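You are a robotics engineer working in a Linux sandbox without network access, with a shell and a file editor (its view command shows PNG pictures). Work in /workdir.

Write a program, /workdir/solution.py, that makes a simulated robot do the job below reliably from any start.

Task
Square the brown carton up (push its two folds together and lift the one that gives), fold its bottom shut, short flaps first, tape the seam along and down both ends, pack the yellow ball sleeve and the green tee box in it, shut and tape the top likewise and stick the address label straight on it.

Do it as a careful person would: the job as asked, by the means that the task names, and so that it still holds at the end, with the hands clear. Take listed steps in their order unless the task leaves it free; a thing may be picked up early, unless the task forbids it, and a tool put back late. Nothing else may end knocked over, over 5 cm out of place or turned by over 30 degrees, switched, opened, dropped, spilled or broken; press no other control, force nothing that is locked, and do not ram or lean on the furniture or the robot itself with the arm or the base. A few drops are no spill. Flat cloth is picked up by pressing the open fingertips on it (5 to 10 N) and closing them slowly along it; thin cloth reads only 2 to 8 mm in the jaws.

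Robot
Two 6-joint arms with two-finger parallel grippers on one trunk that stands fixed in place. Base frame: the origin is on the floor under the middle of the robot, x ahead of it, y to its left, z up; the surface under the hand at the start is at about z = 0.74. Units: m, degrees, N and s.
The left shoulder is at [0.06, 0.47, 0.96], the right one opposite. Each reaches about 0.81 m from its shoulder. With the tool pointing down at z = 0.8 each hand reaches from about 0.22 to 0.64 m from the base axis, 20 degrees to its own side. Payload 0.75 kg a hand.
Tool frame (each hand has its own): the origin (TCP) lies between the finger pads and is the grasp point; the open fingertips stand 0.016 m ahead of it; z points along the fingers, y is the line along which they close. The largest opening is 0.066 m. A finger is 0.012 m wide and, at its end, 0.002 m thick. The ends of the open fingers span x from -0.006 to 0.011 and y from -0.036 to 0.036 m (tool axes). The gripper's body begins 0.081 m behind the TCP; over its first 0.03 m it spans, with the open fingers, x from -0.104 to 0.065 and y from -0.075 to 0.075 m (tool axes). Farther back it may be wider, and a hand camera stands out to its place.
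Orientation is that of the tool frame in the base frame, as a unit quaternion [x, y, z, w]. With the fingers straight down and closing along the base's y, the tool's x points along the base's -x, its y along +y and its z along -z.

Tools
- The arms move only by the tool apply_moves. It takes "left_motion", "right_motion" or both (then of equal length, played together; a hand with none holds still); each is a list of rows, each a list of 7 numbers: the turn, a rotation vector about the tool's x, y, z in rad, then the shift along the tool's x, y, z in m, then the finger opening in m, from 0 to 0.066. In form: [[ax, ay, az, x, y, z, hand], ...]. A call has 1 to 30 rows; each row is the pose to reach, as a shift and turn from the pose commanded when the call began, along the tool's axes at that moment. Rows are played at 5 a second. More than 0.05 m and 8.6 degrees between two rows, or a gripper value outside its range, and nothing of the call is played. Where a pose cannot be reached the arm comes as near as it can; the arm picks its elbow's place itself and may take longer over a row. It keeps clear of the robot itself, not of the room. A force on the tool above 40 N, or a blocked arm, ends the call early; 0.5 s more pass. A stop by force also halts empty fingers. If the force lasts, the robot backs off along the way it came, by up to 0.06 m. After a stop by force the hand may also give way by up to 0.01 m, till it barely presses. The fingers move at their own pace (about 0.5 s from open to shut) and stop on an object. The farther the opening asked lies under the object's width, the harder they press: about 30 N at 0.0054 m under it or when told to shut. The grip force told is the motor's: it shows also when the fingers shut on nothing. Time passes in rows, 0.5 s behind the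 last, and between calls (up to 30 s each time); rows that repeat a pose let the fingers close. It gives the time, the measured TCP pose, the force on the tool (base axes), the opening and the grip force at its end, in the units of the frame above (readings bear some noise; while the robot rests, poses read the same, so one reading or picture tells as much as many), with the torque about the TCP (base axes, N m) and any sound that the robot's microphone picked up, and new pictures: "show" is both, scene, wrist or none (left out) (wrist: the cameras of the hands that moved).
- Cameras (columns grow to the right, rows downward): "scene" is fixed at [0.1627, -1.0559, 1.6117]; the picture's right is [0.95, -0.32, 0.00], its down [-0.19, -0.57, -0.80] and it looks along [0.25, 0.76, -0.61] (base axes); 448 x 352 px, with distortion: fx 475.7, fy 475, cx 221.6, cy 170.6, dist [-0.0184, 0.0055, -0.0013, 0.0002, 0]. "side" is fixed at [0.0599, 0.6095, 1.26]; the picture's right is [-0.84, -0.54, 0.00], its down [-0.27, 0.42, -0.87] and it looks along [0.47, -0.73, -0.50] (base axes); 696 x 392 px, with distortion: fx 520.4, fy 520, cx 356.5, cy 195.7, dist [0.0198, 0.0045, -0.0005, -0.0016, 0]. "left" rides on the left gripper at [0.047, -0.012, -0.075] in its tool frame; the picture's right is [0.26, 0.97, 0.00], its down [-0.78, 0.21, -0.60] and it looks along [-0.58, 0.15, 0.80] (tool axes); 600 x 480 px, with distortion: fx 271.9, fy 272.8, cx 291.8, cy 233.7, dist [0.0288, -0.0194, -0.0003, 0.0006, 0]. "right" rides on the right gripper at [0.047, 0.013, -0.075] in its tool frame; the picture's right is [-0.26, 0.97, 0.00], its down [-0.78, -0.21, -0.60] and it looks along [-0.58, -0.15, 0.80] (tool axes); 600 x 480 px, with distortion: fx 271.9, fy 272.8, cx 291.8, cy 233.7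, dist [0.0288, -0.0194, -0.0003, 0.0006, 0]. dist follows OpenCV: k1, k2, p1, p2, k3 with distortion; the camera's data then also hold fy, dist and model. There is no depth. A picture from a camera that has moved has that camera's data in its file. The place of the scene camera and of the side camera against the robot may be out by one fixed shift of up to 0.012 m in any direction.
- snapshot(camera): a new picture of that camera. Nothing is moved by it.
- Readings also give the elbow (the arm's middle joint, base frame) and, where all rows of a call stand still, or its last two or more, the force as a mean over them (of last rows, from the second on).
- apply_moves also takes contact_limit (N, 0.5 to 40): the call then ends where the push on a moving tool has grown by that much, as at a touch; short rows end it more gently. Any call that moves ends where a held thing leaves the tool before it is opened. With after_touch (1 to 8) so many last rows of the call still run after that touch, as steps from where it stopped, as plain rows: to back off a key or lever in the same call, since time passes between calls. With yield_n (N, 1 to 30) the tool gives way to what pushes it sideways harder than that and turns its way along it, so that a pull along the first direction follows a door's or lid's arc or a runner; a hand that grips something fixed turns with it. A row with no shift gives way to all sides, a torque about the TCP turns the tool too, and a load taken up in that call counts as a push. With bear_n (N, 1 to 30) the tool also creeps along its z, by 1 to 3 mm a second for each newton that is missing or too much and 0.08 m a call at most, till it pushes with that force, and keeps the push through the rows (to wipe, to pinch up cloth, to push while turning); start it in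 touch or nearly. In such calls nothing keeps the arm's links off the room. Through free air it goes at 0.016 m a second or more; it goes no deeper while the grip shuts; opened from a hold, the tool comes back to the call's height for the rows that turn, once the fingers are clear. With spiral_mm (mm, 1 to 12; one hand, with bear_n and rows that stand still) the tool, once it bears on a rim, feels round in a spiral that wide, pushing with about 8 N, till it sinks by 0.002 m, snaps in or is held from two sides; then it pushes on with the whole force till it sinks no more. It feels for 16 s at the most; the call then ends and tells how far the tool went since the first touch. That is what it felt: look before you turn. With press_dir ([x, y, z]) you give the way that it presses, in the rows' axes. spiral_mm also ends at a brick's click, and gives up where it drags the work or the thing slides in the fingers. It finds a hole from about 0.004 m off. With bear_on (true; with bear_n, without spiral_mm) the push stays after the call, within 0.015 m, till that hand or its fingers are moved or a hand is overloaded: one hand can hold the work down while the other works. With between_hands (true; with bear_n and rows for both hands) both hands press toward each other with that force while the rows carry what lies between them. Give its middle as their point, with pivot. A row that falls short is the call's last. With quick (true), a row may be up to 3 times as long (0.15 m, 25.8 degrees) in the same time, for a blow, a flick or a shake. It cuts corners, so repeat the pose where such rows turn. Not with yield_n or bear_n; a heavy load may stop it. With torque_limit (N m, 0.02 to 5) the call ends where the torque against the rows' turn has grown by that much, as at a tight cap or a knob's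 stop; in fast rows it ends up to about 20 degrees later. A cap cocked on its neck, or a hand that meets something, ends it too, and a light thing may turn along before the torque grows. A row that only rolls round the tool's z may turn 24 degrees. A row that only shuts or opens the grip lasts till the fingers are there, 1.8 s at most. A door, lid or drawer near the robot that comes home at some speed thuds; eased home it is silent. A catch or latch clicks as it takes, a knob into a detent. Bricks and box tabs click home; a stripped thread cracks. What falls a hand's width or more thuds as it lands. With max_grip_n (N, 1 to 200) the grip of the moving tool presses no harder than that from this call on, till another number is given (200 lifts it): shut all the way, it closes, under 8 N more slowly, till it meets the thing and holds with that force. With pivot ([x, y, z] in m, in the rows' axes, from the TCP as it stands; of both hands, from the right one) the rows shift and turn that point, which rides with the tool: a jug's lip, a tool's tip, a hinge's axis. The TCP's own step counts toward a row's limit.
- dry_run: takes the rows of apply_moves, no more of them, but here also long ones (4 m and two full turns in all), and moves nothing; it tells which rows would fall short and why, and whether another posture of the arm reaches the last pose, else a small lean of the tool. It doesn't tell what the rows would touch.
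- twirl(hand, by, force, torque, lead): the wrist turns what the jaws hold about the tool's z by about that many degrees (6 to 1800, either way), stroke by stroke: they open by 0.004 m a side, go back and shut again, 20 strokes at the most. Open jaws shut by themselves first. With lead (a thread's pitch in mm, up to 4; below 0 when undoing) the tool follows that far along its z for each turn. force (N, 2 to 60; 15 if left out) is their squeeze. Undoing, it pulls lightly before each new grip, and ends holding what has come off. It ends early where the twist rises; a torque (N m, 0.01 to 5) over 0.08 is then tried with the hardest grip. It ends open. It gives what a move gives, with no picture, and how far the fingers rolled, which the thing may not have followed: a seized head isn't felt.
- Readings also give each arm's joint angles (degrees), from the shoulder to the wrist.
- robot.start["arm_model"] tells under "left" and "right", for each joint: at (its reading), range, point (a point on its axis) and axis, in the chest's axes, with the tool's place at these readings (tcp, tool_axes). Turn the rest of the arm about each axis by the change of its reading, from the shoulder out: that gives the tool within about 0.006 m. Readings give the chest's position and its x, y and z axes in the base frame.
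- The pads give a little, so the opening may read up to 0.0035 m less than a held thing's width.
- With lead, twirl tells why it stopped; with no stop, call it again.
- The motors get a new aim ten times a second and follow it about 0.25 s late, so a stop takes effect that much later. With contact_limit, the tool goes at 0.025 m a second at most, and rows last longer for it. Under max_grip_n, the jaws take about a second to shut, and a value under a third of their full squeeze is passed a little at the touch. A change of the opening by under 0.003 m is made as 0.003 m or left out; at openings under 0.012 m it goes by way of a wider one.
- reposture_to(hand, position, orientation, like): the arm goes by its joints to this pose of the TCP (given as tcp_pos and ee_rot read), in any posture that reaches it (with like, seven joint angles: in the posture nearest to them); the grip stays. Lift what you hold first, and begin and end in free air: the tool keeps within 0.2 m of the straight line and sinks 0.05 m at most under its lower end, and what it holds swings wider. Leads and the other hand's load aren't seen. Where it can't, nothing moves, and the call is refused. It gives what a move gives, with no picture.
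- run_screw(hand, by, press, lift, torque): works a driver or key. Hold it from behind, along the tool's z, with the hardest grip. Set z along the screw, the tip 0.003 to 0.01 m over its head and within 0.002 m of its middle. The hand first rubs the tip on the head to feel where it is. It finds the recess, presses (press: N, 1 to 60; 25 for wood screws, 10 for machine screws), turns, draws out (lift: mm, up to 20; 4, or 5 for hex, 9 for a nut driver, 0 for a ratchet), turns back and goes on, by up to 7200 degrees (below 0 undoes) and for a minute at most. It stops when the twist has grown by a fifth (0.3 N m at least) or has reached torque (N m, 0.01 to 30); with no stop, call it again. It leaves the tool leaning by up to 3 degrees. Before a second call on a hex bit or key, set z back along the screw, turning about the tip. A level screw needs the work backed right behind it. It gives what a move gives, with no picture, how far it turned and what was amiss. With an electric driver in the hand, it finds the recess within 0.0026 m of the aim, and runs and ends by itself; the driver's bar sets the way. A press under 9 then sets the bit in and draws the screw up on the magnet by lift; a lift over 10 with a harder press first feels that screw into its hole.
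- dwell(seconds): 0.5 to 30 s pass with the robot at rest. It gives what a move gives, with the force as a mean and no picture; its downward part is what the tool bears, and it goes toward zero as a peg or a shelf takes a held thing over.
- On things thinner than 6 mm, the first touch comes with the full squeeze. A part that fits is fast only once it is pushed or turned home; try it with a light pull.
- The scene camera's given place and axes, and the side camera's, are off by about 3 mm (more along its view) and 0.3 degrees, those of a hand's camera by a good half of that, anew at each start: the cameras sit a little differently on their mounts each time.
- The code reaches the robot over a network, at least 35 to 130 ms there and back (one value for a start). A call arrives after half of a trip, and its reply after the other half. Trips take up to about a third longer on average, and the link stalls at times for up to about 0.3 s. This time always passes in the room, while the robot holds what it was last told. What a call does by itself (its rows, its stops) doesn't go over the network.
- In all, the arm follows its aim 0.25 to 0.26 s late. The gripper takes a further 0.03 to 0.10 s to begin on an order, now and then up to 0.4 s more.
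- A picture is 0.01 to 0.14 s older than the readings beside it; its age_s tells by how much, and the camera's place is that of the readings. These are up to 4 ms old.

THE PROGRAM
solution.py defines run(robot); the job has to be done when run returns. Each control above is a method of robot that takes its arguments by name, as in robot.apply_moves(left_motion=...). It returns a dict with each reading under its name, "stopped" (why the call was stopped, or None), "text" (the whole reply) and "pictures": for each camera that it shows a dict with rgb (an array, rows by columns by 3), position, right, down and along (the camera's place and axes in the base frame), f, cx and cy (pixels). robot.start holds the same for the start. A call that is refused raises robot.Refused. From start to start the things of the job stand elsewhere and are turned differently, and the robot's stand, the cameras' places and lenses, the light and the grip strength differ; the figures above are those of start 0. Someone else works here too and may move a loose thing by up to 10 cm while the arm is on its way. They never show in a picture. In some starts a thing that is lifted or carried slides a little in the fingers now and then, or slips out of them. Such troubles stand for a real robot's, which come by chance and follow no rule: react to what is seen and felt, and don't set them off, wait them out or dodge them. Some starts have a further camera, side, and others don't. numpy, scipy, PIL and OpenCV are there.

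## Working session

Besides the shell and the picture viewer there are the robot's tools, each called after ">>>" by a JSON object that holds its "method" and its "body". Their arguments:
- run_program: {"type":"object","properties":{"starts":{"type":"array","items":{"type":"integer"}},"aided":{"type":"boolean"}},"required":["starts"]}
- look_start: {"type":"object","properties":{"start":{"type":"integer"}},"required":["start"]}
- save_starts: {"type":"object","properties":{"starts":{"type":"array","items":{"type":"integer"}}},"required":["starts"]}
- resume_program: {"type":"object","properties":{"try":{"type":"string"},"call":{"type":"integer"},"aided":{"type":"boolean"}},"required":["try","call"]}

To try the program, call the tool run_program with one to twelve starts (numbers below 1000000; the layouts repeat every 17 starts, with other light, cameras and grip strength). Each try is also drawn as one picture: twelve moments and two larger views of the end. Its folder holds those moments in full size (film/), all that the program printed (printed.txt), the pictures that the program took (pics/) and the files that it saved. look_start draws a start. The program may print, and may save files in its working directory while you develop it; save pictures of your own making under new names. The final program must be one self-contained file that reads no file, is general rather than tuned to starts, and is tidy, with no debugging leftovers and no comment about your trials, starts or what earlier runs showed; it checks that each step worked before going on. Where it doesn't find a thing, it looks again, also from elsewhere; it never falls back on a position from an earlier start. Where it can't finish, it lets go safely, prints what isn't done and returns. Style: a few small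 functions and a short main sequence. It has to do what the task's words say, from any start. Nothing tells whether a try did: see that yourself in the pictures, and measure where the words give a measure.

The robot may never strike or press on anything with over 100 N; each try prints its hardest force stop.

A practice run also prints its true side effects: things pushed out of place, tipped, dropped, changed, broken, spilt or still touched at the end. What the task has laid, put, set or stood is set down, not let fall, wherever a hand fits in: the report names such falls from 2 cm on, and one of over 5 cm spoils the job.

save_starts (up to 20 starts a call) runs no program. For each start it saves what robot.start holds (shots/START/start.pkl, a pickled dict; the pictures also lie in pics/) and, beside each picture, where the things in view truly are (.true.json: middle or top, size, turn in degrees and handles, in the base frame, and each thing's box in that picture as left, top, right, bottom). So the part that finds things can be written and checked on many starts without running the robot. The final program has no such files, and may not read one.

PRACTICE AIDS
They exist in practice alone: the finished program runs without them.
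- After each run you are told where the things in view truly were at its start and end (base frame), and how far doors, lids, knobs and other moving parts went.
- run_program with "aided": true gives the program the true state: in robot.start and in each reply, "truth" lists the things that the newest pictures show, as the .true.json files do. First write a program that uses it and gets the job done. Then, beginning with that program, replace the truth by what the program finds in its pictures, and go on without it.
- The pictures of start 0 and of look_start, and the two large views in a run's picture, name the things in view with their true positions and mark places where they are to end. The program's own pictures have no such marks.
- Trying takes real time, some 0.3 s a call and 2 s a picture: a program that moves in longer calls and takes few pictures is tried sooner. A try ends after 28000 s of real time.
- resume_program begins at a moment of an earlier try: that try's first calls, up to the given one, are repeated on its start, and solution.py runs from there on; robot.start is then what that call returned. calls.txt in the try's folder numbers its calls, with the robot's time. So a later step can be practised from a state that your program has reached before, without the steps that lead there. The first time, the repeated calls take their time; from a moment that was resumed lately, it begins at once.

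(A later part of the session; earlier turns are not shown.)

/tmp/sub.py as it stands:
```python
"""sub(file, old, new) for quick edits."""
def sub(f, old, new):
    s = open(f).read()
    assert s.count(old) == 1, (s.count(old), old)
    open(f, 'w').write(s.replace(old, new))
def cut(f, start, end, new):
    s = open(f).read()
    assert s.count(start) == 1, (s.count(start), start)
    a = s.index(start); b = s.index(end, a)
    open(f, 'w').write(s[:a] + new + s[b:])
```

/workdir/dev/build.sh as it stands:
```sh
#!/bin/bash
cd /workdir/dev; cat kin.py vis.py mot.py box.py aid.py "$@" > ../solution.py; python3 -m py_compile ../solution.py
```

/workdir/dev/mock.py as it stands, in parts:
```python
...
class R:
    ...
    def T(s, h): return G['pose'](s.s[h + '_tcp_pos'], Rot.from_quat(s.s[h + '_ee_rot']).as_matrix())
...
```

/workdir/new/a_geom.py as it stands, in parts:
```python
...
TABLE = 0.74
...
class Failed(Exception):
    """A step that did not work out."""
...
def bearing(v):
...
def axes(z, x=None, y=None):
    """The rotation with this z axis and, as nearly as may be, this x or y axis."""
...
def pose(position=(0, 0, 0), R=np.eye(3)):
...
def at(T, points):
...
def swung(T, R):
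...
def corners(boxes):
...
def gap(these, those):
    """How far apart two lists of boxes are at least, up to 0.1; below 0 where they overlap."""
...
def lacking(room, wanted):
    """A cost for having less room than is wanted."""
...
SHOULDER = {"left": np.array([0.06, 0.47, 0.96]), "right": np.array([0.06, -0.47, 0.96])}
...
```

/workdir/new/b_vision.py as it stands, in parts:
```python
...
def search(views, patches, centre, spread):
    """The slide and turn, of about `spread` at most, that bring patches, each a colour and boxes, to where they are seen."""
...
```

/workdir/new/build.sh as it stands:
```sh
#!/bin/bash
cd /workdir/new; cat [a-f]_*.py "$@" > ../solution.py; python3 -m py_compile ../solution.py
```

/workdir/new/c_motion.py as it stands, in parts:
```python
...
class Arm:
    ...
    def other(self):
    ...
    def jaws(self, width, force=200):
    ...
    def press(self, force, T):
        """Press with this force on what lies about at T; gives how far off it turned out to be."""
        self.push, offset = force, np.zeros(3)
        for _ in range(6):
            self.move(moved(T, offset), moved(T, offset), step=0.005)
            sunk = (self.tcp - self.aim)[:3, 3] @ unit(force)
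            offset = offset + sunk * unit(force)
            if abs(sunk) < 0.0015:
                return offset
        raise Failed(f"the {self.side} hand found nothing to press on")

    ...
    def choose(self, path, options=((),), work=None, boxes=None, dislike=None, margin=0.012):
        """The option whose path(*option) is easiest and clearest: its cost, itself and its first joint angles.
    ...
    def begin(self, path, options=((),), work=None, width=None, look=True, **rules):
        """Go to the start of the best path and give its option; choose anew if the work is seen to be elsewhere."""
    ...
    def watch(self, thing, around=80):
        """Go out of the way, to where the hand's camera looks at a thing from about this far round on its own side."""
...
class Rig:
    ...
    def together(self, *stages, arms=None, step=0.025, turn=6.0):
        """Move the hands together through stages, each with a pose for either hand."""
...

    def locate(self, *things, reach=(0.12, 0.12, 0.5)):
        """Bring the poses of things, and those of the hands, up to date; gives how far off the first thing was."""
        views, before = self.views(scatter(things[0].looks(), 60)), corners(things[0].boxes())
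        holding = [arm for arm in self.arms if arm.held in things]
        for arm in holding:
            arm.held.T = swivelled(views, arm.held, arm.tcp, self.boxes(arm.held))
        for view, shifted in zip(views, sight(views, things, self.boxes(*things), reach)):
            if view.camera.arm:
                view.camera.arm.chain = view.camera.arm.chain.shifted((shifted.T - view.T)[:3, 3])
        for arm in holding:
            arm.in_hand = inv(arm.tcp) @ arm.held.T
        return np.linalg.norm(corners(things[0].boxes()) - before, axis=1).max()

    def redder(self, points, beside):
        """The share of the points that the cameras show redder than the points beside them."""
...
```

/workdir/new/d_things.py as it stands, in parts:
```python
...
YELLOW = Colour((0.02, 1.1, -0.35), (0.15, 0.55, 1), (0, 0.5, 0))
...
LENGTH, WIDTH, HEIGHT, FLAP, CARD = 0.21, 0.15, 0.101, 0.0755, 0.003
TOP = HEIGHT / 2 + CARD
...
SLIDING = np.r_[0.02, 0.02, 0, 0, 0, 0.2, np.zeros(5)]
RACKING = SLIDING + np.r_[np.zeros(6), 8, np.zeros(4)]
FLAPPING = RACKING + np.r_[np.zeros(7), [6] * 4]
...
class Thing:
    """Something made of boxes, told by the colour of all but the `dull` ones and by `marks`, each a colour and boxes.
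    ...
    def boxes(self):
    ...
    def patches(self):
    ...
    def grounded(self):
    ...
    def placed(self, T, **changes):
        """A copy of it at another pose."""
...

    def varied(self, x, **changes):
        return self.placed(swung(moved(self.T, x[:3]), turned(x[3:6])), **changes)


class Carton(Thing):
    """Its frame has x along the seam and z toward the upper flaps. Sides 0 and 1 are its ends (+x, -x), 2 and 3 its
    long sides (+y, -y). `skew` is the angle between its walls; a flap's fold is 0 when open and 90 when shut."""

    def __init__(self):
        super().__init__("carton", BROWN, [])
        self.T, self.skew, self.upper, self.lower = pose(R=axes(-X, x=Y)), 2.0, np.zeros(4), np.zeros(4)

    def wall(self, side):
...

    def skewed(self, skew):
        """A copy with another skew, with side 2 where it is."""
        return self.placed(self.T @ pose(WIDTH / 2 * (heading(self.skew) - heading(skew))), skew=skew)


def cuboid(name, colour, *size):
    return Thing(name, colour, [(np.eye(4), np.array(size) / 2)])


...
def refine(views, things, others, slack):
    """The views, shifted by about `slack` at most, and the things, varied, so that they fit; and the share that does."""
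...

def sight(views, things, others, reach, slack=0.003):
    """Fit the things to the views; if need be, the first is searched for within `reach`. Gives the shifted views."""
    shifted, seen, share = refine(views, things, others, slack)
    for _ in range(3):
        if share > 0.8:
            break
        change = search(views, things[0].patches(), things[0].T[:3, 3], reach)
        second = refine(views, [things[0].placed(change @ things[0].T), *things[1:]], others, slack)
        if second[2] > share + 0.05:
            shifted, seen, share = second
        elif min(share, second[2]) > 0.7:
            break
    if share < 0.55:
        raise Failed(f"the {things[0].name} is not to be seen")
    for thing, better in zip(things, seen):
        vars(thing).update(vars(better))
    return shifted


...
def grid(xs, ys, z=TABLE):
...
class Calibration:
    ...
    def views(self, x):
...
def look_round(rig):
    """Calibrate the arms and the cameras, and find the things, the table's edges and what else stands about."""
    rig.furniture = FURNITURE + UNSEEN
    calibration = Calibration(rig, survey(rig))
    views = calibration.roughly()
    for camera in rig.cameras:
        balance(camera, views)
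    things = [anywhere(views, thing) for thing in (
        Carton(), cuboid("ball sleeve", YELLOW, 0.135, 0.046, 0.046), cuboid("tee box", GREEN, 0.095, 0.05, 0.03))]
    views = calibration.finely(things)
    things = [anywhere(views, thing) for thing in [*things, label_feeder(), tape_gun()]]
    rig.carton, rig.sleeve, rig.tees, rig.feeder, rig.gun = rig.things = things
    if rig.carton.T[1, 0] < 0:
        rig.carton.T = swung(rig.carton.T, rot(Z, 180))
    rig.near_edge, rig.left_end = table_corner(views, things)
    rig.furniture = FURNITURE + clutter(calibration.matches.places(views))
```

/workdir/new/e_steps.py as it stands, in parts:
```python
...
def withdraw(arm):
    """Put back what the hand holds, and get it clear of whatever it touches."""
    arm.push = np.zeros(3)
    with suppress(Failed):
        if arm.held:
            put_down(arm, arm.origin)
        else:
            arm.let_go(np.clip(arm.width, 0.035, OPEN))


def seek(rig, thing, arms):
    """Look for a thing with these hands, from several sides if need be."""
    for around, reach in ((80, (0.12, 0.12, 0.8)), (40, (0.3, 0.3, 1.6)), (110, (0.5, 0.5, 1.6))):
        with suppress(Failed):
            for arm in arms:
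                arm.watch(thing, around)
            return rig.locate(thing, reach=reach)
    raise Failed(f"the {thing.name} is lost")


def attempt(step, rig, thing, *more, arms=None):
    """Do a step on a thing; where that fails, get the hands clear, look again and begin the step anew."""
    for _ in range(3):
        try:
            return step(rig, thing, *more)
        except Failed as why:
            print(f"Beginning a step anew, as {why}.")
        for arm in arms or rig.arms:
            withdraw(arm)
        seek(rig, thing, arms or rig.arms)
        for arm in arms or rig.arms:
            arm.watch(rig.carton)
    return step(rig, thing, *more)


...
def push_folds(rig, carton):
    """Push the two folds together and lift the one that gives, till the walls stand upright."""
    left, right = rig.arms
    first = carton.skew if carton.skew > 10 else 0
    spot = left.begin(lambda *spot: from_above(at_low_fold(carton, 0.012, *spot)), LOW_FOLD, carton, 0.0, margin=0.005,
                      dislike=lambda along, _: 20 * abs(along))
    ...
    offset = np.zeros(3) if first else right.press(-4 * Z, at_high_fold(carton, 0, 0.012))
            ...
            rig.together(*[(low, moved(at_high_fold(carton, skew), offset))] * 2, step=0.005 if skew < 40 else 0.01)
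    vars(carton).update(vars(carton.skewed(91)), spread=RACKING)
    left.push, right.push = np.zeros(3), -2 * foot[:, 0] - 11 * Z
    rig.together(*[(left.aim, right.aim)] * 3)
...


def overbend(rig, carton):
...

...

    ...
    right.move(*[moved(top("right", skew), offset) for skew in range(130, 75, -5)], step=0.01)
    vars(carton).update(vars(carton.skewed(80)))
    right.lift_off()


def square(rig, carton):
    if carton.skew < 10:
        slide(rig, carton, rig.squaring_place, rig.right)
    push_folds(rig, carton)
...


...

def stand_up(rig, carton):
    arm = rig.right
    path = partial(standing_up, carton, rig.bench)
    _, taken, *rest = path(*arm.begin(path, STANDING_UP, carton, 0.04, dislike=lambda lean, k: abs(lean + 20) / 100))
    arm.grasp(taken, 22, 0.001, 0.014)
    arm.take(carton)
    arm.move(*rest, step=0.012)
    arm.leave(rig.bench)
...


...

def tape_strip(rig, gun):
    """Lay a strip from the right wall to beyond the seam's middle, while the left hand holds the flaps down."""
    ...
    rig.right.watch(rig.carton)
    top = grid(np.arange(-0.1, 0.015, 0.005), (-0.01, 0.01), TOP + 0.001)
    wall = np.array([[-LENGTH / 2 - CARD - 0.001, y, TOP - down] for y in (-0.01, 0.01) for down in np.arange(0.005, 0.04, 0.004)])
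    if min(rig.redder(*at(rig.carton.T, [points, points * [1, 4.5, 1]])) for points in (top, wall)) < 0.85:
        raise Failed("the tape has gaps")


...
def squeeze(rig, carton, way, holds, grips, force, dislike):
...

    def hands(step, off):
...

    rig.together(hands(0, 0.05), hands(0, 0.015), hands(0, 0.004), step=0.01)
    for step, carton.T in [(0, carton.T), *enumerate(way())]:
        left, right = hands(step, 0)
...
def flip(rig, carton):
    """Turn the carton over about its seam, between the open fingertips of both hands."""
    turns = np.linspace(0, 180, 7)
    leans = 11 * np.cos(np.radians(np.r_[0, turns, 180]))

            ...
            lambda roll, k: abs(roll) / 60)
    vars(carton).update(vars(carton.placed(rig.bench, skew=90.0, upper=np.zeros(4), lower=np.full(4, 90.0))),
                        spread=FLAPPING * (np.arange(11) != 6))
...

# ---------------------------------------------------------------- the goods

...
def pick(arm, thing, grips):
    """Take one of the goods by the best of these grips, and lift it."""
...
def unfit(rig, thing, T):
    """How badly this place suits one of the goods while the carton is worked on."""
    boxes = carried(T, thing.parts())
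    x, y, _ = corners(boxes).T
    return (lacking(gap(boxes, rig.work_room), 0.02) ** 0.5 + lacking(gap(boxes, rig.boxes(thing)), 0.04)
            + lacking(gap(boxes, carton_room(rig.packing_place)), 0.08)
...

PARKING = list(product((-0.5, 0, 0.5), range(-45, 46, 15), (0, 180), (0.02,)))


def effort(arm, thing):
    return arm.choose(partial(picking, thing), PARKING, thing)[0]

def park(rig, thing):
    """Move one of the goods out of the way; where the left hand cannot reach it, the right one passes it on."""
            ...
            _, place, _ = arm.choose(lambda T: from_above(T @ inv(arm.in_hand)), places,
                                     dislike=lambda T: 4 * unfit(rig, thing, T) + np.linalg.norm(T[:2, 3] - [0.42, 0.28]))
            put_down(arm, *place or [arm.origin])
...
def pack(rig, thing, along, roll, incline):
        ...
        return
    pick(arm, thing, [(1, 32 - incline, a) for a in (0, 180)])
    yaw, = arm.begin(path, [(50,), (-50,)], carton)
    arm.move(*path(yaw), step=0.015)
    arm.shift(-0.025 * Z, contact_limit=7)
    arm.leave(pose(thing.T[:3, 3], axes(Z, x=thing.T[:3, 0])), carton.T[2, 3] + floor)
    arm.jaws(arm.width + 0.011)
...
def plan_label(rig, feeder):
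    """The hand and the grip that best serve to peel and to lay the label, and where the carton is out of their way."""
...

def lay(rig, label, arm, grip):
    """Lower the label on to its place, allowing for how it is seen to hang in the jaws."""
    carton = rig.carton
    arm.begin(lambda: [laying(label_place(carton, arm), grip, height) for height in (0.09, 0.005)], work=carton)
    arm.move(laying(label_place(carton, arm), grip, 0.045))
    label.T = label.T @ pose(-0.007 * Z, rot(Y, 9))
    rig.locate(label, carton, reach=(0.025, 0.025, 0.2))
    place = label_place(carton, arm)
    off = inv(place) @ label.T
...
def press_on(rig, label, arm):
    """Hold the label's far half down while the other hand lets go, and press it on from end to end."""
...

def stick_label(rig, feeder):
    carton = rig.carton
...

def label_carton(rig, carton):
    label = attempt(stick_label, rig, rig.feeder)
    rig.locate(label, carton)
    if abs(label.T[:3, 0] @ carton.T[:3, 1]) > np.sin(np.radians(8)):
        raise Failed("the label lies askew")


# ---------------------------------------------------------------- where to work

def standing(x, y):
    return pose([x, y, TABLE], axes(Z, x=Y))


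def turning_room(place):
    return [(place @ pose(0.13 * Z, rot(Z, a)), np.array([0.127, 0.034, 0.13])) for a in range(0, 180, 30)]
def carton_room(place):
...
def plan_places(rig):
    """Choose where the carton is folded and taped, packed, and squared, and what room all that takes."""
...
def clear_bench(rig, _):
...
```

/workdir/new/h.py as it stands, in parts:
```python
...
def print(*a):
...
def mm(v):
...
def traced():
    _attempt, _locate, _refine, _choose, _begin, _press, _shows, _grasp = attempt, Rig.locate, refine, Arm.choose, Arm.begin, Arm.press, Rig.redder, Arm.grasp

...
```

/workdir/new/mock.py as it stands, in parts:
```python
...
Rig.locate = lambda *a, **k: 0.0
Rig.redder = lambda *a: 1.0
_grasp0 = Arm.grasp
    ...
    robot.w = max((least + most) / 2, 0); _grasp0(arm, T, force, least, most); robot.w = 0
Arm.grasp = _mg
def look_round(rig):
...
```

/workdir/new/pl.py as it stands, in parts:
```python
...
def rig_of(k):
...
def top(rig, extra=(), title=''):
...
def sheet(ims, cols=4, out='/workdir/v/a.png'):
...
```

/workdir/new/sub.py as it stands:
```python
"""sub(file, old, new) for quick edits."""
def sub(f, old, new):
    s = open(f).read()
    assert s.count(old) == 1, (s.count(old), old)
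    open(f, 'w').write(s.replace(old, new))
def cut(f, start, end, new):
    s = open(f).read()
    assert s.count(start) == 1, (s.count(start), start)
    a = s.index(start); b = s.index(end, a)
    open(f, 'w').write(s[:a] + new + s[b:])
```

```bash
cd /workdir/new; cat > ed.py <<'E'
from sub import *
sub('e_steps.py','''    for _ in range(3):
        try:
            return step''','''    for _ in range(6):
        try:
            return step''')
sub('mock.py','Arm.grasp = _mg','Arm.grasp = _mg')
E
python3 ed.py; timeout 575 python3 mock.py 5 16 13 6 9 4 1 2 3 7 8 10 11 12 14 2>&1 | cut -c1-170
```

```text
--- layout 5
places [340 -130] [330 30] [360 -220] 100 [310 280] -45 [430 280] -45
   why: 1 of 2 options have postures
   why: 1.62 [1, 29, 0] front ball sleeve 10
   why: 1.63 [1, 29, 0] front ball sleeve 10
  l pack/pick cost 2.29 [1, 29, 0] [ 36   3 139  26  10 -34]
DONE #601 t=1019 cpu=63
--- layout 16
places [400 -40] [400 30] [420 -120] 100 [550 250] 0 [550 160] 90
   why: 1 of 2 options have postures
   why: 0.31 [1, 20, 180] body carton 0 front tee box 8 front furniture0 11
   why: 0.60 [1, 20, 180] body carton 0 front tee box 8 front furniture0 11
  l pack/pick cost 2.91 [1, 20, 180] [ 29  51  55  19  65 -68]
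DONE #618 t=1047 cpu=72
--- layout 13
  l park/pick cost 1.31 [0.0, 30.0, 180.0, 0.02] [ 41  56  50  30  64 -76]
places [410 -40] [410 30] [420 -95] 90 [580 250] 0 [580 310] 180
   why: 1 of 2 options have postures
   why: 0.03 [1, 29, 0] front ball sleeve 10 front tee box -4
   why: 0.40 [1, 29, 0] front ball sleeve 10 front tee box -4
  l pack/pick cost 4.30 [1, 29, 0] [ 25  42  73 -19  40  37]
DONE #608 t=1030 cpu=66
--- layout 6
   why: 20 of 42 options have postures
   why: 0.34 [-0.5, 30.0, 0.0, 0.02] body label feeder 9 front tee box 8 front label feeder -3 front furniture0 5
   why: 0.34 [0.5, -30.0, 180.0, 0.02] body label feeder 9 front tee box 8 front label feeder -3 front furniture0 5
  l park/pick cost 1.75 [-0.5, 45.0, 0.0, 0.02] [  32   52   65   51   64 -103]
places [350 -40] [350 30] [360 -195] 90 [520 280] 0 [550 190] 0
   why: 3 of 10 options have postures
   why: 0.08 [-10, 1] body furniture1 7 body other 1 front carton -7
   why: 0.10 [-20, 1] body furniture1 5 body other 0 front carton -7
  r stand_up cost 1.84 [-10, 1] [102  18 136 -81  78  66]
DONE #620 t=1051 cpu=66
--- layout 9
places [360 -40] [360 30] [400 -95] 110 [550 370] 135 [460 310] -45
DONE #596 t=1004 cpu=56
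--- layout 4
places [410 -40] [410 30] [440 -145] 100 [430 340] 180 [550 250] 180
  l pack/pick cost 1.14 [1, 29, 180] [ 22  15 121 -33  20  51]
DONE #592 t=1000 cpu=62
--- layout 1
places [360 -40] [360 30] [440 -120] 110 [610 340] 0 [460 310] 135
DONE #632 t=1079 cpu=66
--- layout 2
places [410 -40] [410 30] [440 -120] 90 [370 370] 135 [520 400] 0
  l flip/squeeze cost 1.63 [-30, 1] [  19   45   96  -93  -80 -111]
DONE #587 t=991 cpu=60
--- layout 3
places [410 -40] [410 30] [440 -95] 110 [430 340] 180 [550 250] 0
  l pack/pick cost 1.14 [1, 29, 180] [ 22  15 121 -33  20  51]
DONE #607 t=1023 cpu=63
--- layout 7
places [410 -40] [410 30] [400 -170] 80 [430 340] 180 [550 280] -135
  l pack/pick cost 1.14 [1, 29, 180] [ 22  15 121 -33  20  51]
DONE #580 t=976 cpu=57
--- layout 8
places [410 -40] [410 30] [440 -95] 110 [430 340] 0 [550 250] 180
  l pack/pick cost 1.14 [1, 29, 0] [ 22  15 121 -33  20  51]
DONE #582 t=980 cpu=64
--- layout 10
places [410 -40] [410 30] [440 -95] 100 [430 340] 180 [550 280] 45
  l pack/pick cost 1.14 [1, 29, 180] [ 22  15 121 -33  20  51]
DONE #596 t=1006 cpu=65
--- layout 11
places [410 -40] [370 30] [380 -120] 100 [280 310] 90 [430 340] 180
  r stand_up cost 1.24 [-20, 1] [  94   15  143 -110   67   74]
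DONE #584 t=983 cpu=56
--- layout 12
places [410 -40] [410 30] [440 -145] 100 [430 340] 180 [550 250] 180
  l pack/pick cost 1.14 [1, 29, 180] [ 22  15 121 -33  20  51]
DONE #602 t=1017 cpu=64
--- layout 14
places [410 -40] [410 30] [440 -120] 90 [430 340] 180 [550 250] 180
  l pack/pick cost 1.14 [1, 29, 180] [ 22  15 121 -33  20  51]
DONE #599 t=1014 cpu=59
```

```bash
cd /workdir/new; cat > t9.py <<'E'
exec(open('pl.py').read())
ims=[]
for k in (13,16,5,6):
    rig=rig_of(k); plan_places(rig)
    ims.append(cv2.resize(top(rig,[(rig.work_room,(0,0,255))],'%d left end %.3f'%(k,rig.left_end)),None,fx=1.7,fy=1.7))
sheet(ims,2)
E
python3 t9.py
```

```text
(no output)
```

View /workdir/v/a.png

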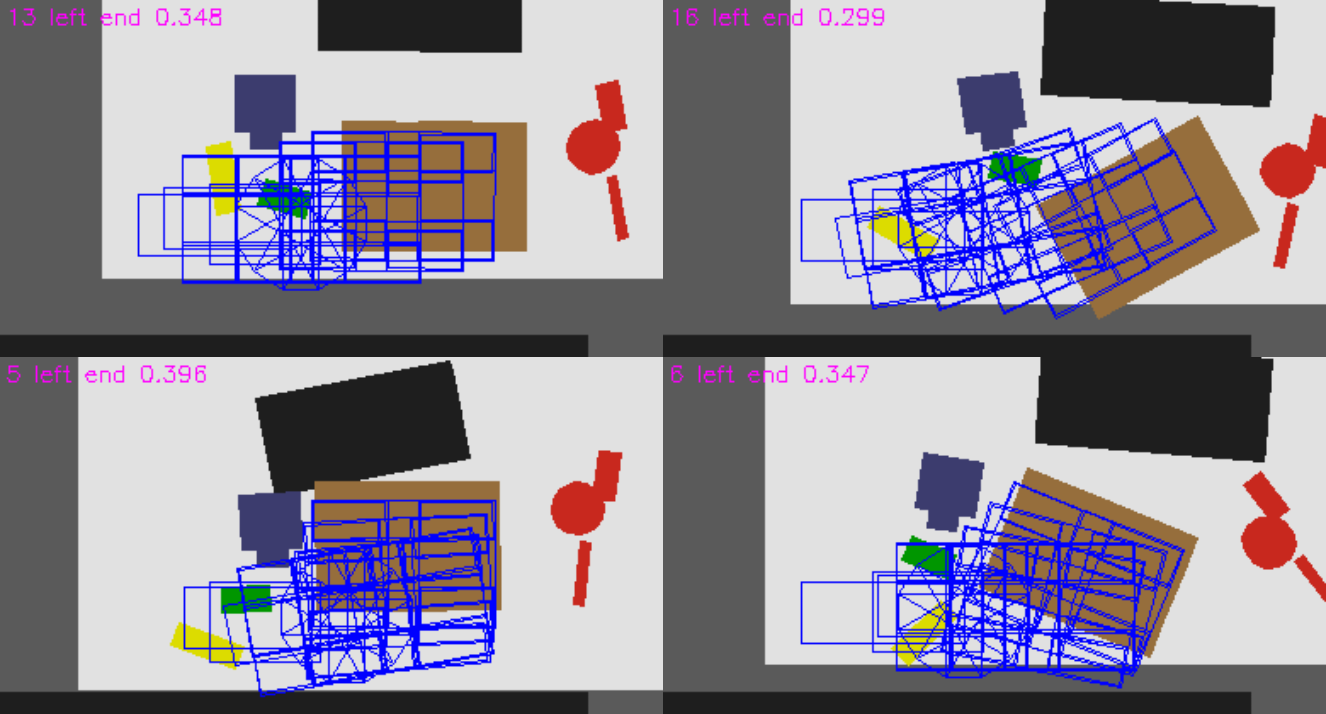

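```bash
cd /workdir/new; cat > ed.py <<'E'
from sub import *
cut('e_steps.py','''    x, y, _ = corners(boxes).T
    return (lacking(gap(boxes, rig.work_room)''','''PARKING =''','''    (x, y, _), reach = corners(boxes).T, np.linalg.norm((T[:3, 3] - SHOULDER["left"])[:2])
    return (lacking(gap(boxes, rig.work_room), 0.02) ** 0.5 + 2 * lacking(gap(boxes, rig.boxes(thing)), 0.04)
            + lacking(gap(boxes, carton_room(rig.packing_place)), 0.08)
            + lacking(min(x.min() - rig.near_edge, rig.left_end - y.max()), 0.012)
            + lacking(min(0.62 - reach, reach - 0.34), 0.05) ** 0.5)


''')
sub('e_steps.py','''4 * unfit(rig, thing, T) + np.linalg.norm(T[:2, 3] - [0.42, 0.28]))''','''4 * unfit(rig, thing, T) + np.abs(T[:2, 3] - [0.5, 0.4]) @ [1, 3])''')
sub('e_steps.py','''def effort(arm, thing):
    return arm.choose(partial(picking, thing), PARKING, thing)[0]''','''def effort(arm, thing, grips=PARKING):
    return arm.choose(partial(picking, thing), grips, thing)[0]''')
sub('e_steps.py','''    pick(arm, thing, [(1, 32 - incline, a) for a in (0, 180)])
''','''    grips = [(1, 32 - incline, a) for a in (0, 180)]
    if effort(arm, thing, grips) > 3:
        park(rig, thing)
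    pick(arm, thing, grips)
''')
E
python3 ed.py; cat > t9.py <<'E'
import sys
ks=[int(a) for a in sys.argv[1:]]
exec(open('pl.py').read())
ims=[]
for k in ks:
    rig=rig_of(k); clear_bench(rig,None)
    rig.carton.T=rig.carton.placed(rig.packing_place,skew=90.0).T; rig.carton.skew=90.0; rig.carton.lower[:]=90; rig.carton.grounded()
    rig.right.watch(rig.carton)
    print(k,[(mm(t.T[:2,3]),round(bearing(t.T[:3,0])),round(unfit(rig,t,t.T),2),round(effort(rig.left,t,[(1,32-i,a) for a in (0,180)]),2)) for t,i in ((rig.sleeve,3),(rig.tees,12))],flush=True)
E
(OMP_NUM_THREADS=1 python3 t9.py 0 1 2 3 4 5 6 7 16 & OMP_NUM_THREADS=1 python3 t9.py 8 9 10 11 12 13 14 15; wait) 2>&1 | sed 's/np.float64//g'
```

```text
0 [('[490 340]', 180, 0.0, (0.22)), ('[550 250]', 0, 0.0, (0.06))]
8 [('[490 340]', 0, 0.0, (0.22)), ('[550 250]', 180, 0.0, (0.06))]
1 [('[520 250]', 0, 0.0, (0.09)), ('[490 340]', 180, 0.0, (0.08))]
9 [('[520 310]', 180, 0.0, (0.09)), ('[490 400]', 0, 0.0, (0.07))]
2 [('[490 400]', 180, (0.2), (0.61)), ('[610 400]', -90, (0.2), (0.25))]
10 [('[490 400]', 180, 0.0, (0.58)), ('[550 310]', 0, 0.0, (0.06))]
11 [('[610 310]', 90, (0.06), (0.4)), ('[490 340]', 180, 0.0, (0.08))]
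3 [('[490 340]', 180, 0.0, (0.25)), ('[550 250]', 0, 0.0, (0.08))]
4 [('[490 400]', 180, 0.0, (0.58)), ('[550 310]', 180, 0.0, (0.06))]
12 [('[490 340]', 180, 0.0, (0.23)), ('[550 250]', 180, 0.0, (0.06))]
5 [('[490 250]', 0, 0.0, (0.1)), ('[490 340]', 0, 0.0, (0.08))]
13 [('[580 310]', 0, 0.0, (0.08)), ('[550 220]', 180, (0.08), (0.07))]
6 [('[520 310]', 0, 0.0, (0.09)), ('[550 220]', 0, (0.0), (0.07))]
14 [('[490 400]', 180, 0.0, (0.58)), ('[550 310]', 180, 0.0, (0.06))]
7 [('[490 400]', 180, 0.0, (0.6)), ('[550 310]', 180, 0.0, (0.07))]
15 [('[580 280]', -45, (0.1), (0.06)), ('[430 310]', 180, (0.25), (0.11))]
16 [('[550 250]', 0, 0.0, (0.08)), ('[550 160]', 180, (1.06), (1.34))]
```

```bash
cd /workdir/new; cat > ed.py <<'E'
from sub import *
# guises
sub('d_things.py','''    def varied(self, x, **changes):
        return self.placed(swung(''','''    def guises(self):
        """Copies of it in the other states in which a mishap may leave it."""
        return []

    def varied(self, x, **changes):
        return self.placed(swung(''')
sub('d_things.py','''    def skewed(self, skew):''','''    def guises(self):
        if self.lower.any() or self.upper.max() > 12:
            return []
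        lying = [self.placed(pose(self.T[:3, 3], axes(-X, x=Y)), skew=skew, upper=np.zeros(4)) for skew in (2.0, 45.0, 80.0)]
        return lying + [self.placed(standing(*self.T[:2, 3]), skew=skew) for skew in (80.0, 100.0)]

    def skewed(self, skew):''')
sub('d_things.py','''def cuboid(name, colour, *size):
    return Thing(name, colour, [(np.eye(4), np.array(size) / 2)])
''','''class Cuboid(Thing):
    def __init__(self, name, colour, *size):
        super().__init__(name, colour, [(np.eye(4), np.array(size) / 2)])

    def guises(self):
        return [self.placed(self.T, bright=[(T, half[[0, 2, 1]]) for T, half in self.bright])]
''')
sub('d_things.py','''cuboid("ball sleeve", YELLOW, 0.135, 0.046, 0.046), cuboid("tee box"''','''Cuboid("ball sleeve", YELLOW, 0.135, 0.046, 0.046), Cuboid("tee box"''')
sub('mock.py','''cuboid("ball sleeve", YELLOW, 0.135, 0.046, 0.046), cuboid("tee box"''','''Cuboid("ball sleeve", YELLOW, 0.135, 0.046, 0.046), Cuboid("tee box"''')
sub('e_steps.py','''def standing(x, y):
    return pose([x, y, TABLE], axes(Z, x=Y))


''','')
sub('d_things.py','''class Carton(Thing):''','''def standing(x, y):
    return pose([x, y, TABLE], axes(Z, x=Y))


class Carton(Thing):''')
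cut('d_things.py','''def sight(views, things''','''    if share < 0.55:''','''def sight(views, things, others, reach, slack=0.003, guises=()):
    """Fit the things to the views; gives the shifted views. If need be, the first thing is searched for within `reach`,
    also in other guises."""
    shifted, seen, share = refine(views, things, others, slack)
    for guess in [things[0], *guises, things[0], things[0]]:
        if share > (0.92 if guises else 0.8):
            break
        change = search(views, guess.patches(), guess.T[:3, 3], reach)
        second = refine(views, [guess.placed(change @ guess.T), *things[1:]], others, slack)
        if second[2] > share + (0.05 if guess is things[0] else 0.1):
            shifted, seen, share = second
        elif min(share, second[2]) > 0.7 and not guises:
            break
''')
sub('c_motion.py','''def locate(self, *things, reach=(0.12, 0.12, 0.5)):''','''def locate(self, *things, reach=(0.12, 0.12, 0.5), guises=()):''')
sub('c_motion.py','''sight(views, things, self.boxes(*things), reach))''','''sight(views, things, self.boxes(*things), reach, guises=guises))''')
sub('e_steps.py','''def seek(rig, thing, arms):
    """Look for a thing with these hands, from several sides if need be."""''','''def seek(rig, thing, arms, guises=()):
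    """Look for a thing with these hands, from several sides if need be."""''')
sub('e_steps.py','''return rig.locate(thing, reach=reach)''','''return rig.locate(thing, reach=reach, guises=guises)''')
sub('e_steps.py','''        seek(rig, thing, arms or rig.arms)
''','''        seek(rig, thing, arms or rig.arms, thing.guises())
''')
sub('e_steps.py','''def stand_up(rig, carton):
    arm = rig.right
''','''def stand_up(rig, carton):
    arm = rig.right
    if carton.T[2, 2] > 0.9:
        return
    if carton.skew < 65:
        square(rig, carton)
''')
sub('e_steps.py','''def square(rig, carton):
    if carton.skew < 10:''','''def square(rig, carton):
    carton.spread = SLIDING if carton.skew < 10 else RACKING
    if carton.skew < 10:''')
# last look before squeezing
sub('e_steps.py','''    rig.together(hands(0, 0.05), hands(0, 0.015), hands(0, 0.004), step=0.01)
''','''    rig.together(hands(0, 0.05), hands(0, 0.015), step=0.01)
    if strayed(rig, carton) > 0.015:
        raise Failed("the carton has moved")
    rig.together(hands(0, 0.004), step=0.01)
''')
sub('e_steps.py','''def attempt(step''','''def strayed(rig, *things):
    """How far the first thing is from where it was thought to be, as far as the cameras show it from where they are."""
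    try:
        return rig.locate(*things)
    except Failed:
        return 0.0


def attempt(step''')
# tape check shared with the flip
sub('e_steps.py','''    top = grid(np.arange(-0.1, 0.015, 0.005), (-0.01, 0.01), TOP + 0.001)
    wall = np.array([[-LENGTH / 2 - CARD - 0.001, y, TOP - down] for y in (-0.01, 0.01) for down in np.arange(0.005, 0.04, 0.004)])
    if min(rig.redder(*at(rig.carton.T, [points, points * [1, 4.5, 1]])) for points in (top, wall)) < 0.85:
        raise Failed("the tape has gaps")
''','''    if not (taped(rig, rig.carton, ON_SEAM) and taped(rig, rig.carton, ON_WALL)):
        raise Failed("the tape has gaps")
''')
sub('e_steps.py','''def tape_strip(rig, gun):''','''ON_SEAM = grid(np.arange(-0.1, 0.015, 0.005), (-0.01, 0.01), TOP + 0.001)
ON_WALL = np.array([[-LENGTH / 2 - CARD - 0.001, y, TOP - down] for y in (-0.01, 0.01) for down in np.arange(0.005, 0.04, 0.004)])


def taped(rig, carton, points):
    return rig.redder(*at(carton.T, [points, points * [1, 4.5, 1]])) > 0.85


def tape_strip(rig, gun):''')
cut('e_steps.py','''    vars(carton).update(vars(carton.placed(rig.bench, skew=90.0''','''# ---------------------------------------------------------------- the goods''','''    carton.become(carton.placed(rig.bench, skew=90.0, upper=np.zeros(4), lower=np.full(4, 90.0), spread=FLAPPING * (np.arange(11) != 6)))
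    seek(rig, carton, rig.arms)
    if taped(rig, unturned.placed(carton.T), ON_SEAM):
        carton.become(unturned.placed(carton.T))
        raise Failed("the taped side is still up")


''')
sub('e_steps.py','''    turns = np.linspace(0, 180, 7)
''','''    unturned, turns = carton.placed(carton.T), np.linspace(0, 180, 7)
''')
sub('d_things.py','''    def guises(self):
        """Copies''','''    def become(self, other):
        vars(self).update(vars(other))

    def guises(self):
        """Copies''')
sub('d_things.py','vars(thing).update(vars(better))','thing.become(better)')
sub('e_steps.py','''    vars(carton).update(vars(carton.skewed(91)), spread=RACKING)
''','''    carton.become(carton.skewed(91))
    carton.spread = RACKING
''')
sub('e_steps.py','vars(carton).update(vars(carton.skewed(80)))','carton.become(carton.skewed(80))')
# pack
sub('e_steps.py','''    yaw, = arm.begin(path, [(50,), (-50,)], carton)
''','''    yaw, = arm.begin(path, [(50,), (-50,)], carton)
    if strayed(rig, thing) > 0.012:
        raise Failed(f"the {thing.name} has slid in the fingers")
''')
sub('e_steps.py','''axes(Z, x=thing.T[:3, 0])), carton.T[2, 3] + floor)''','''axes(Z, x=thing.T[:3, 0])), max(carton.T[2, 3] + floor, corners(thing.boxes())[:, 2].min()))''')
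# label
sub('e_steps.py','''def lay(rig, label, arm, grip):
    """Lower the label on to its place, allowing for how it is seen to hang in the jaws."""
    carton = rig.carton
''','''def lay(rig, carton, arm, grip):
    """Lower the label on to its place, allowing for how it is seen to hang in the jaws."""
    label = arm.held
    if not label:
        raise Failed("the label is lost")
''')
sub('e_steps.py','''    rig.locate(label, carton, reach=(0.025, 0.025, 0.2))
''','''    with suppress(Failed):
        rig.locate(label, carton, reach=(0.025, 0.025, 0.2))
''')
cut('e_steps.py','''def stick_label(rig, feeder):''','''    if abs(label.T[:3, 0] @ carton.T[:3, 1])''','''def label_carton(rig, carton):
    arm, grip, aside = plan_label(rig, rig.feeder)
    attempt(slide, rig, carton, aside, arm.other)
    arm.other.watch(carton)
    label = attempt(peel, rig, rig.feeder, arm, grip)
    attempt(slide, rig, carton, rig.bench, arm.other, arms=[arm.other])
    arm.other.watch(carton)
    attempt(lay, rig, carton, arm, grip, arms=[arm.other])
    press_on(rig, label, arm.other)
    rig.locate(label, carton)
''')
E
python3 ed.py; grep -n "redder" mock.py; sed -i 's/^Rig.redder = lambda \*a: 1.0/Rig.redder = lambda *a: float(sys._getframe(2).f_code.co_name != "flip")/' mock.py; sed -i 's/    _attempt, _locate/    _attempt, _locate/' h.py; python3 mock.py 16 5 | cut -c1-200
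```

```text
28:Rig.redder = lambda *a: 1.0
--- layout 16
places [400 -40] [400 30] [420 -120] 100 [550 250] 0 [550 160] 180
   why: 1 of 2 options have postures
   why: 0.10 [1, 20, 180] body carton 3 front tee box 8 front furniture0 11
   why: 1.00 [1, 20, 180] body carton 3 front tee box 8 front furniture0 11
  l pack/pick cost 1.93 [1, 20, 180] [ 35  48  62 -14  54  41]
DONE #624 t=1051 cpu=65
--- layout 5
places [340 -130] [330 30] [360 -220] 100 [490 250] 0 [490 340] 0
DONE #606 t=1021 cpu=57
```

```bash
cd /workdir/new; python3 mk.py; wc -l ../solution.py; cp -r /workdir/new /workdir/new_081
```

```text
2231 ../solution.py
```

>>> {"method": "run_program", "body": {"starts": [18,19,20,21,22,23,24,25,27,28,29,31], "aided": true}}

```text
start 18: the program ran to its end; ended at 1586 s after 1236 calls; force stops 0; side effects: none; picture: runs/081_start18/film.png
truly, at the start (base frame, m): brown carton middle [0.398, -0.217, 0.742], turned -58.0 degrees; yellow ball sleeve middle [0.407, 0.009, 0.763], turned 156.0 degrees; brown carton inside top [0.36, -0.241, 0.818], turned -58.0 degrees; green tee box middle [0.398, 0.155, 0.755], turned 121.0 degrees; address label middle [0.556, 0.024, 0.815], turned -75.0 degrees; brown carton left bottom flap middle [0.31, -0.237, 0.748], turned to 0.0 degrees (shut 90.0, open 0.0); brown carton front bottom flap middle [0.323, -0.265, 0.742], turned to 0.0 degrees (shut 90.0, open 0.0); brown carton left wall middle [0.382, -0.192, 0.748], turned to 2.0 degrees (shut 90.0, open 0.0); label feeder middle [0.59, 0.033, 0.777], turned -75.0 degrees; brown carton left top flap middle [0.453, -0.146, 0.748], turned to 0.0 degrees (shut 90.0, open 0.0); brown carton back bottom flap middle [0.403, -0.391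, 0.751], turned to 0.0 degrees (shut 90.0, open 0.0); brown carton back wall middle [0.478, -0.344, 0.751], turned to 178.0 degrees (shut 90.0, open 0.0); brown carton front top flap middle [0.473, -0.17, 0.742], turned to 0.0 degrees (shut 90.0, open 0.0); brown carton right bottom flap middle [0.422, -0.415, 0.744], turned to -0.0 degrees (shut 90.0, open 0.0); brown carton right wall middle [0.494, -0.37, 0.744], turned to 2.0 degrees (shut 90.0, open 0.0); brown carton back top flap middle [0.553, -0.296, 0.751], turned to 0.0 degrees (shut 90.0, open 0.0)
truly, at the end (base frame, m): brown carton middle [0.449, -0.026, 0.792], turned -82.0 degrees; address label middle [0.338, -0.05, 0.845], turned 8.0 degrees; brown carton left top flap middle [0.364, 0.032, 0.839], turned to 90.0 degrees (shut 90.0, open 0.0); brown carton right top flap middle [0.383, -0.104, 0.839], turned to 90.0 degrees (shut 90.0, open 0.0); brown carton left wall middle [0.358, 0.07, 0.792], turned to 90.0 degrees (shut 90.0, open 0.0); brown carton back top flap middle [0.335, -0.041, 0.843], turned to 90.3 degrees (shut 90.0, open 0.0); brown carton right wall middle [0.388, -0.142, 0.792], turned to 90.0 degrees (shut 90.0, open 0.0); brown carton front top flap middle [0.412, -0.031, 0.843], turned to 90.2 degrees (shut 90.0, open 0.0); brown carton back wall middle [0.297, -0.047, 0.792], turned to 90.0 degrees (shut 90.0, open 0.0); brown carton back bottom flap middle [0.335, -0.041, 0.742], turned to 90.0 degrees (shut 90.0, open 0.0); label feeder middle [0.59, 0.033, 0.777], turned -75.0 degrees
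truly, parts that move: brown carton left bottom flap turns from 90 (shut) to 0 (open) degrees: 0 at the start, -1.4 to 96.5 on the way, 89.7 at the end; brown carton front bottom flap turns from 90 (shut) to 0 (open) degrees: 0 at the start, -5.6 to 90.3 on the way, 90 at the end; brown carton left wall turns from 90 (shut) to 0 (open) degrees: 2 at the start, 2 to 133.3 on the way, 90 at the end; brown carton left top flap turns from 90 (shut) to 0 (open) degrees: 0 at the start, 0 to 166.2 on the way, 90 at the end; brown carton back bottom flap turns from 90 (shut) to 0 (open) degrees: 0 at the start, -5.1 to 90.3 on the way, 90 at the end; brown carton back wall turns from 90 (shut) to 0 (open) degrees: 178 at the start, 46.7 to 178 on the way, 90 at the end; brown carton front top flap turns from 90 (shut) to 0 (open) degrees: 0 at the start, -5.5 to 90.3 on the way, 90.2 at the end; brown carton right bottom flap turns from 90 (shut) to 0 (open) degrees: -0 at the start, -0 to 163 on the way, 89.7 at the end

start 19: the program ran to its end; ended at 981 s after 787 calls; force stops 1, the hardest at 40 N; side effects: mail carton left bottom is still touched; mail carton back bottom is still touched; picture: runs/081_start19/film.png
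truly, at the start (base frame, m): brown carton middle [0.462, -0.1, 0.742], turned -105.0 degrees; yellow ball sleeve middle [0.345, 0.113, 0.763], turned 105.0 degrees; brown carton inside top [0.419, -0.088, 0.818], turned -105.0 degrees; green tee box middle [0.463, 0.095, 0.755], turned 88.0 degrees; address label middle [0.522, 0.264, 0.815], turned -89.0 degrees; brown carton back bottom flap middle [0.337, -0.221, 0.751], turned to 0.0 degrees (shut 90.0, open 0.0); brown carton front bottom flap middle [0.376, -0.077, 0.742], turned to 0.0 degrees (shut 90.0, open 0.0); brown carton right bottom flap middle [0.333, -0.251, 0.744], turned to -0.0 degrees (shut 90.0, open 0.0); brown carton left bottom flap middle [0.388, -0.049, 0.748], turned to 0.0 degrees (shut 90.0, open 0.0); label feeder middle [0.558, 0.264, 0.777], turned -89.0 degrees; brown carton back wall middle [0.423, -0.245, 0.751], turned to 178.0 degrees (shut 90.0, open 0.0); brown carton left wall middle [0.47, -0.071, 0.748], turned to 2.0 degrees (shut 90.0, open 0.0); brown carton back top flap middle [0.508, -0.268, 0.751], turned to 0.0 degrees (shut 90.0, open 0.0); brown carton front top flap middle [0.548, -0.124, 0.742], turned to 0.0 degrees (shut 90.0, open 0.0); brown carton left top flap middle [0.552, -0.093, 0.748], turned to 0.0 degrees (shut 90.0, open 0.0)
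truly, at the end (base frame, m): brown carton middle [0.321, -0.032, 0.863], turned -89.0 degrees; yellow ball sleeve middle [0.492, 0.401, 0.763], turned -180.0 degrees; brown carton inside top [0.396, -0.031, 0.912], turned -89.0 degrees; green tee box middle [0.612, 0.43, 0.755], turned 90.0 degrees; address label middle [0.522, 0.264, 0.815], turned -89.0 degrees; brown carton left bottom flap middle [0.395, 0.039, 0.908], turned to 98.4 degrees (shut 90.0, open 0.0); brown carton front bottom flap middle [0.316, -0.032, 0.952], turned to -1.4 degrees (shut 90.0, open 0.0); brown carton right bottom flap middle [0.396, -0.122, 0.949], turned to 22.6 degrees (shut 90.0, open 0.0); brown carton left wall middle [0.396, 0.077, 0.867], turned to 90.1 degrees (shut 90.0, open 0.0); brown carton back bottom flap middle [0.469, -0.029, 0.959], turned to 2.9 degrees (shut 90.0, open 0.0); brown carton back wall middle [0.475, -0.029, 0.871], turned to 89.9 degrees (shut 90.0, open 0.0); brown carton right wall middle [0.4, -0.137, 0.867], turned to 90.1 degrees (shut 90.0, open 0.0); brown carton front top flap middle [0.335, -0.032, 0.776], turned to 14.9 degrees (shut 90.0, open 0.0); brown carton left top flap middle [0.4, 0.077, 0.782], turned to 0.1 degrees (shut 90.0, open 0.0); brown carton back top flap middle [0.479, -0.028, 0.782], turned to 0.2 degrees (shut 90.0, open 0.0); brown carton right top flap middle [0.404, -0.136, 0.782], turned to 1.4 degrees (shut 90.0, open 0.0)
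truly, parts that move: brown carton back bottom flap turns from 90 (shut) to 0 (open) degrees: 0 at the start, -6.1 to 3.6 on the way, 2.9 at the end; brown carton front bottom flap turns from 90 (shut) to 0 (open) degrees: 0 at the start, -11.2 to 3.3 on the way, -1.4 at the end; brown carton right bottom flap turns from 90 (shut) to 0 (open) degrees: -0 at the start, -0 to 44.1 on the way, 22.6 at the end; brown carton left bottom flap turns from 90 (shut) to 0 (open) degrees: 0 at the start, -3.3 to 100.2 on the way, 98.4 at the end; brown carton back wall turns from 90 (shut) to 0 (open) degrees: 178 at the start, 45.5 to 178 on the way, 89.9 at the end; brown carton left wall turns from 90 (shut) to 0 (open) degrees: 2 at the start, 2 to 134.5 on the way, 90.1 at the end; brown carton back top flap turns from 90 (shut) to 0 (open) degrees: 0 at the start, -1.2 to 9 on the way, 0.2 at the end; brown carton front top flap turns from 90 (shut) to 0 (open) degrees: 0 at the start, -4.3 to 15.2 on the way, 14.9 at the end

start 20: the program ran to its end; ended at 732 s after 606 calls; force stops 0; side effects: none; picture: runs/081_start20/film.png
truly, at the start (base frame, m): brown carton middle [0.513, -0.203, 0.742], turned -71.0 degrees; yellow ball sleeve middle [0.392, 0.049, 0.763], turned 103.0 degrees; brown carton inside top [0.471, -0.217, 0.818], turned -71.0 degrees; green tee box middle [0.508, 0.063, 0.755], turned 39.0 degrees; address label middle [0.613, 0.077, 0.815], turned -98.0 degrees; brown carton left bottom flap middle [0.423, -0.202, 0.748], turned to 0.0 degrees (shut 90.0, open 0.0); brown carton front bottom flap middle [0.429, -0.232, 0.742], turned to 0.0 degrees (shut 90.0, open 0.0); brown carton back bottom flap middle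 [0.478, -0.373, 0.751], turned to 0.0 degrees (shut 90.0, open 0.0); brown carton left wall middle [0.503, -0.174, 0.748], turned to 2.0 degrees (shut 90.0, open 0.0); brown carton right bottom flap middle [0.492, -0.401, 0.744], turned to -0.0 degrees (shut 90.0, open 0.0); brown carton back wall middle [0.562, -0.344, 0.751], turned to 178.0 degrees (shut 90.0, open 0.0); brown carton left top flap middle [0.583, -0.146, 0.748], turned to 0.0 degrees (shut 90.0, open 0.0); brown carton front top flap middle [0.597, -0.173, 0.742], turned to 0.0 degrees (shut 90.0, open 0.0); brown carton back top flap middle [0.646, -0.315, 0.751], turned to 0.0 degrees (shut 90.0, open 0.0); label feeder middle [0.648, 0.072, 0.777], turned -98.0 degrees; red tape gun middle [0.56, -0.551, 0.769], turned 24.0 degrees
truly, at the end (base frame, m): brown carton middle [0.323, -0.123, 0.838], turned -64.0 degrees; yellow ball sleeve middle [0.49, 0.338, 0.763], turned -179.0 degrees; green tee box middle [0.548, 0.251, 0.755], turned -180.0 degrees; address label middle [0.613, 0.077, 0.815], turned -98.0 degrees; brown carton left wall middle [0.337, -0.152, 0.935], turned to 64.7 degrees (shut 90.0, open 0.0); brown carton left top flap middle [0.413, -0.115, 0.936], turned to -0.2 degrees (shut 90.0, open 0.0); brown carton left bottom flap middle [0.26, -0.189, 0.936], turned to -1.2 degrees (shut 90.0, open 0.0); brown carton back wall middle [0.39, -0.261, 0.839], turned to 115.3 degrees (shut 90.0, open 0.0); brown carton back top flap middle [0.47, -0.222, 0.84], turned to -0.5 degrees (shut 90.0, open 0.0); brown carton back bottom flap middle [0.311, -0.301, 0.84], turned to -1.1 degrees (shut 90.0, open 0.0); brown carton front top flap middle [0.403, -0.085, 0.838], turned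 to 1.2 degrees (shut 90.0, open 0.0); brown carton front bottom flap middle [0.243, -0.163, 0.838], turned to 0.6 degrees (shut 90.0, open 0.0); brown carton right wall middle [0.376, -0.233, 0.742], turned to 64.7 degrees (shut 90.0, open 0.0); brown carton right top flap middle [0.452, -0.195, 0.742], turned to 0.5 degrees (shut 90.0, open 0.0); brown carton right bottom flap middle [0.3, -0.27, 0.746], turned to 7.0 degrees (shut 90.0, open 0.0); label feeder middle [0.648, 0.072, 0.777], turned -98.0 degrees
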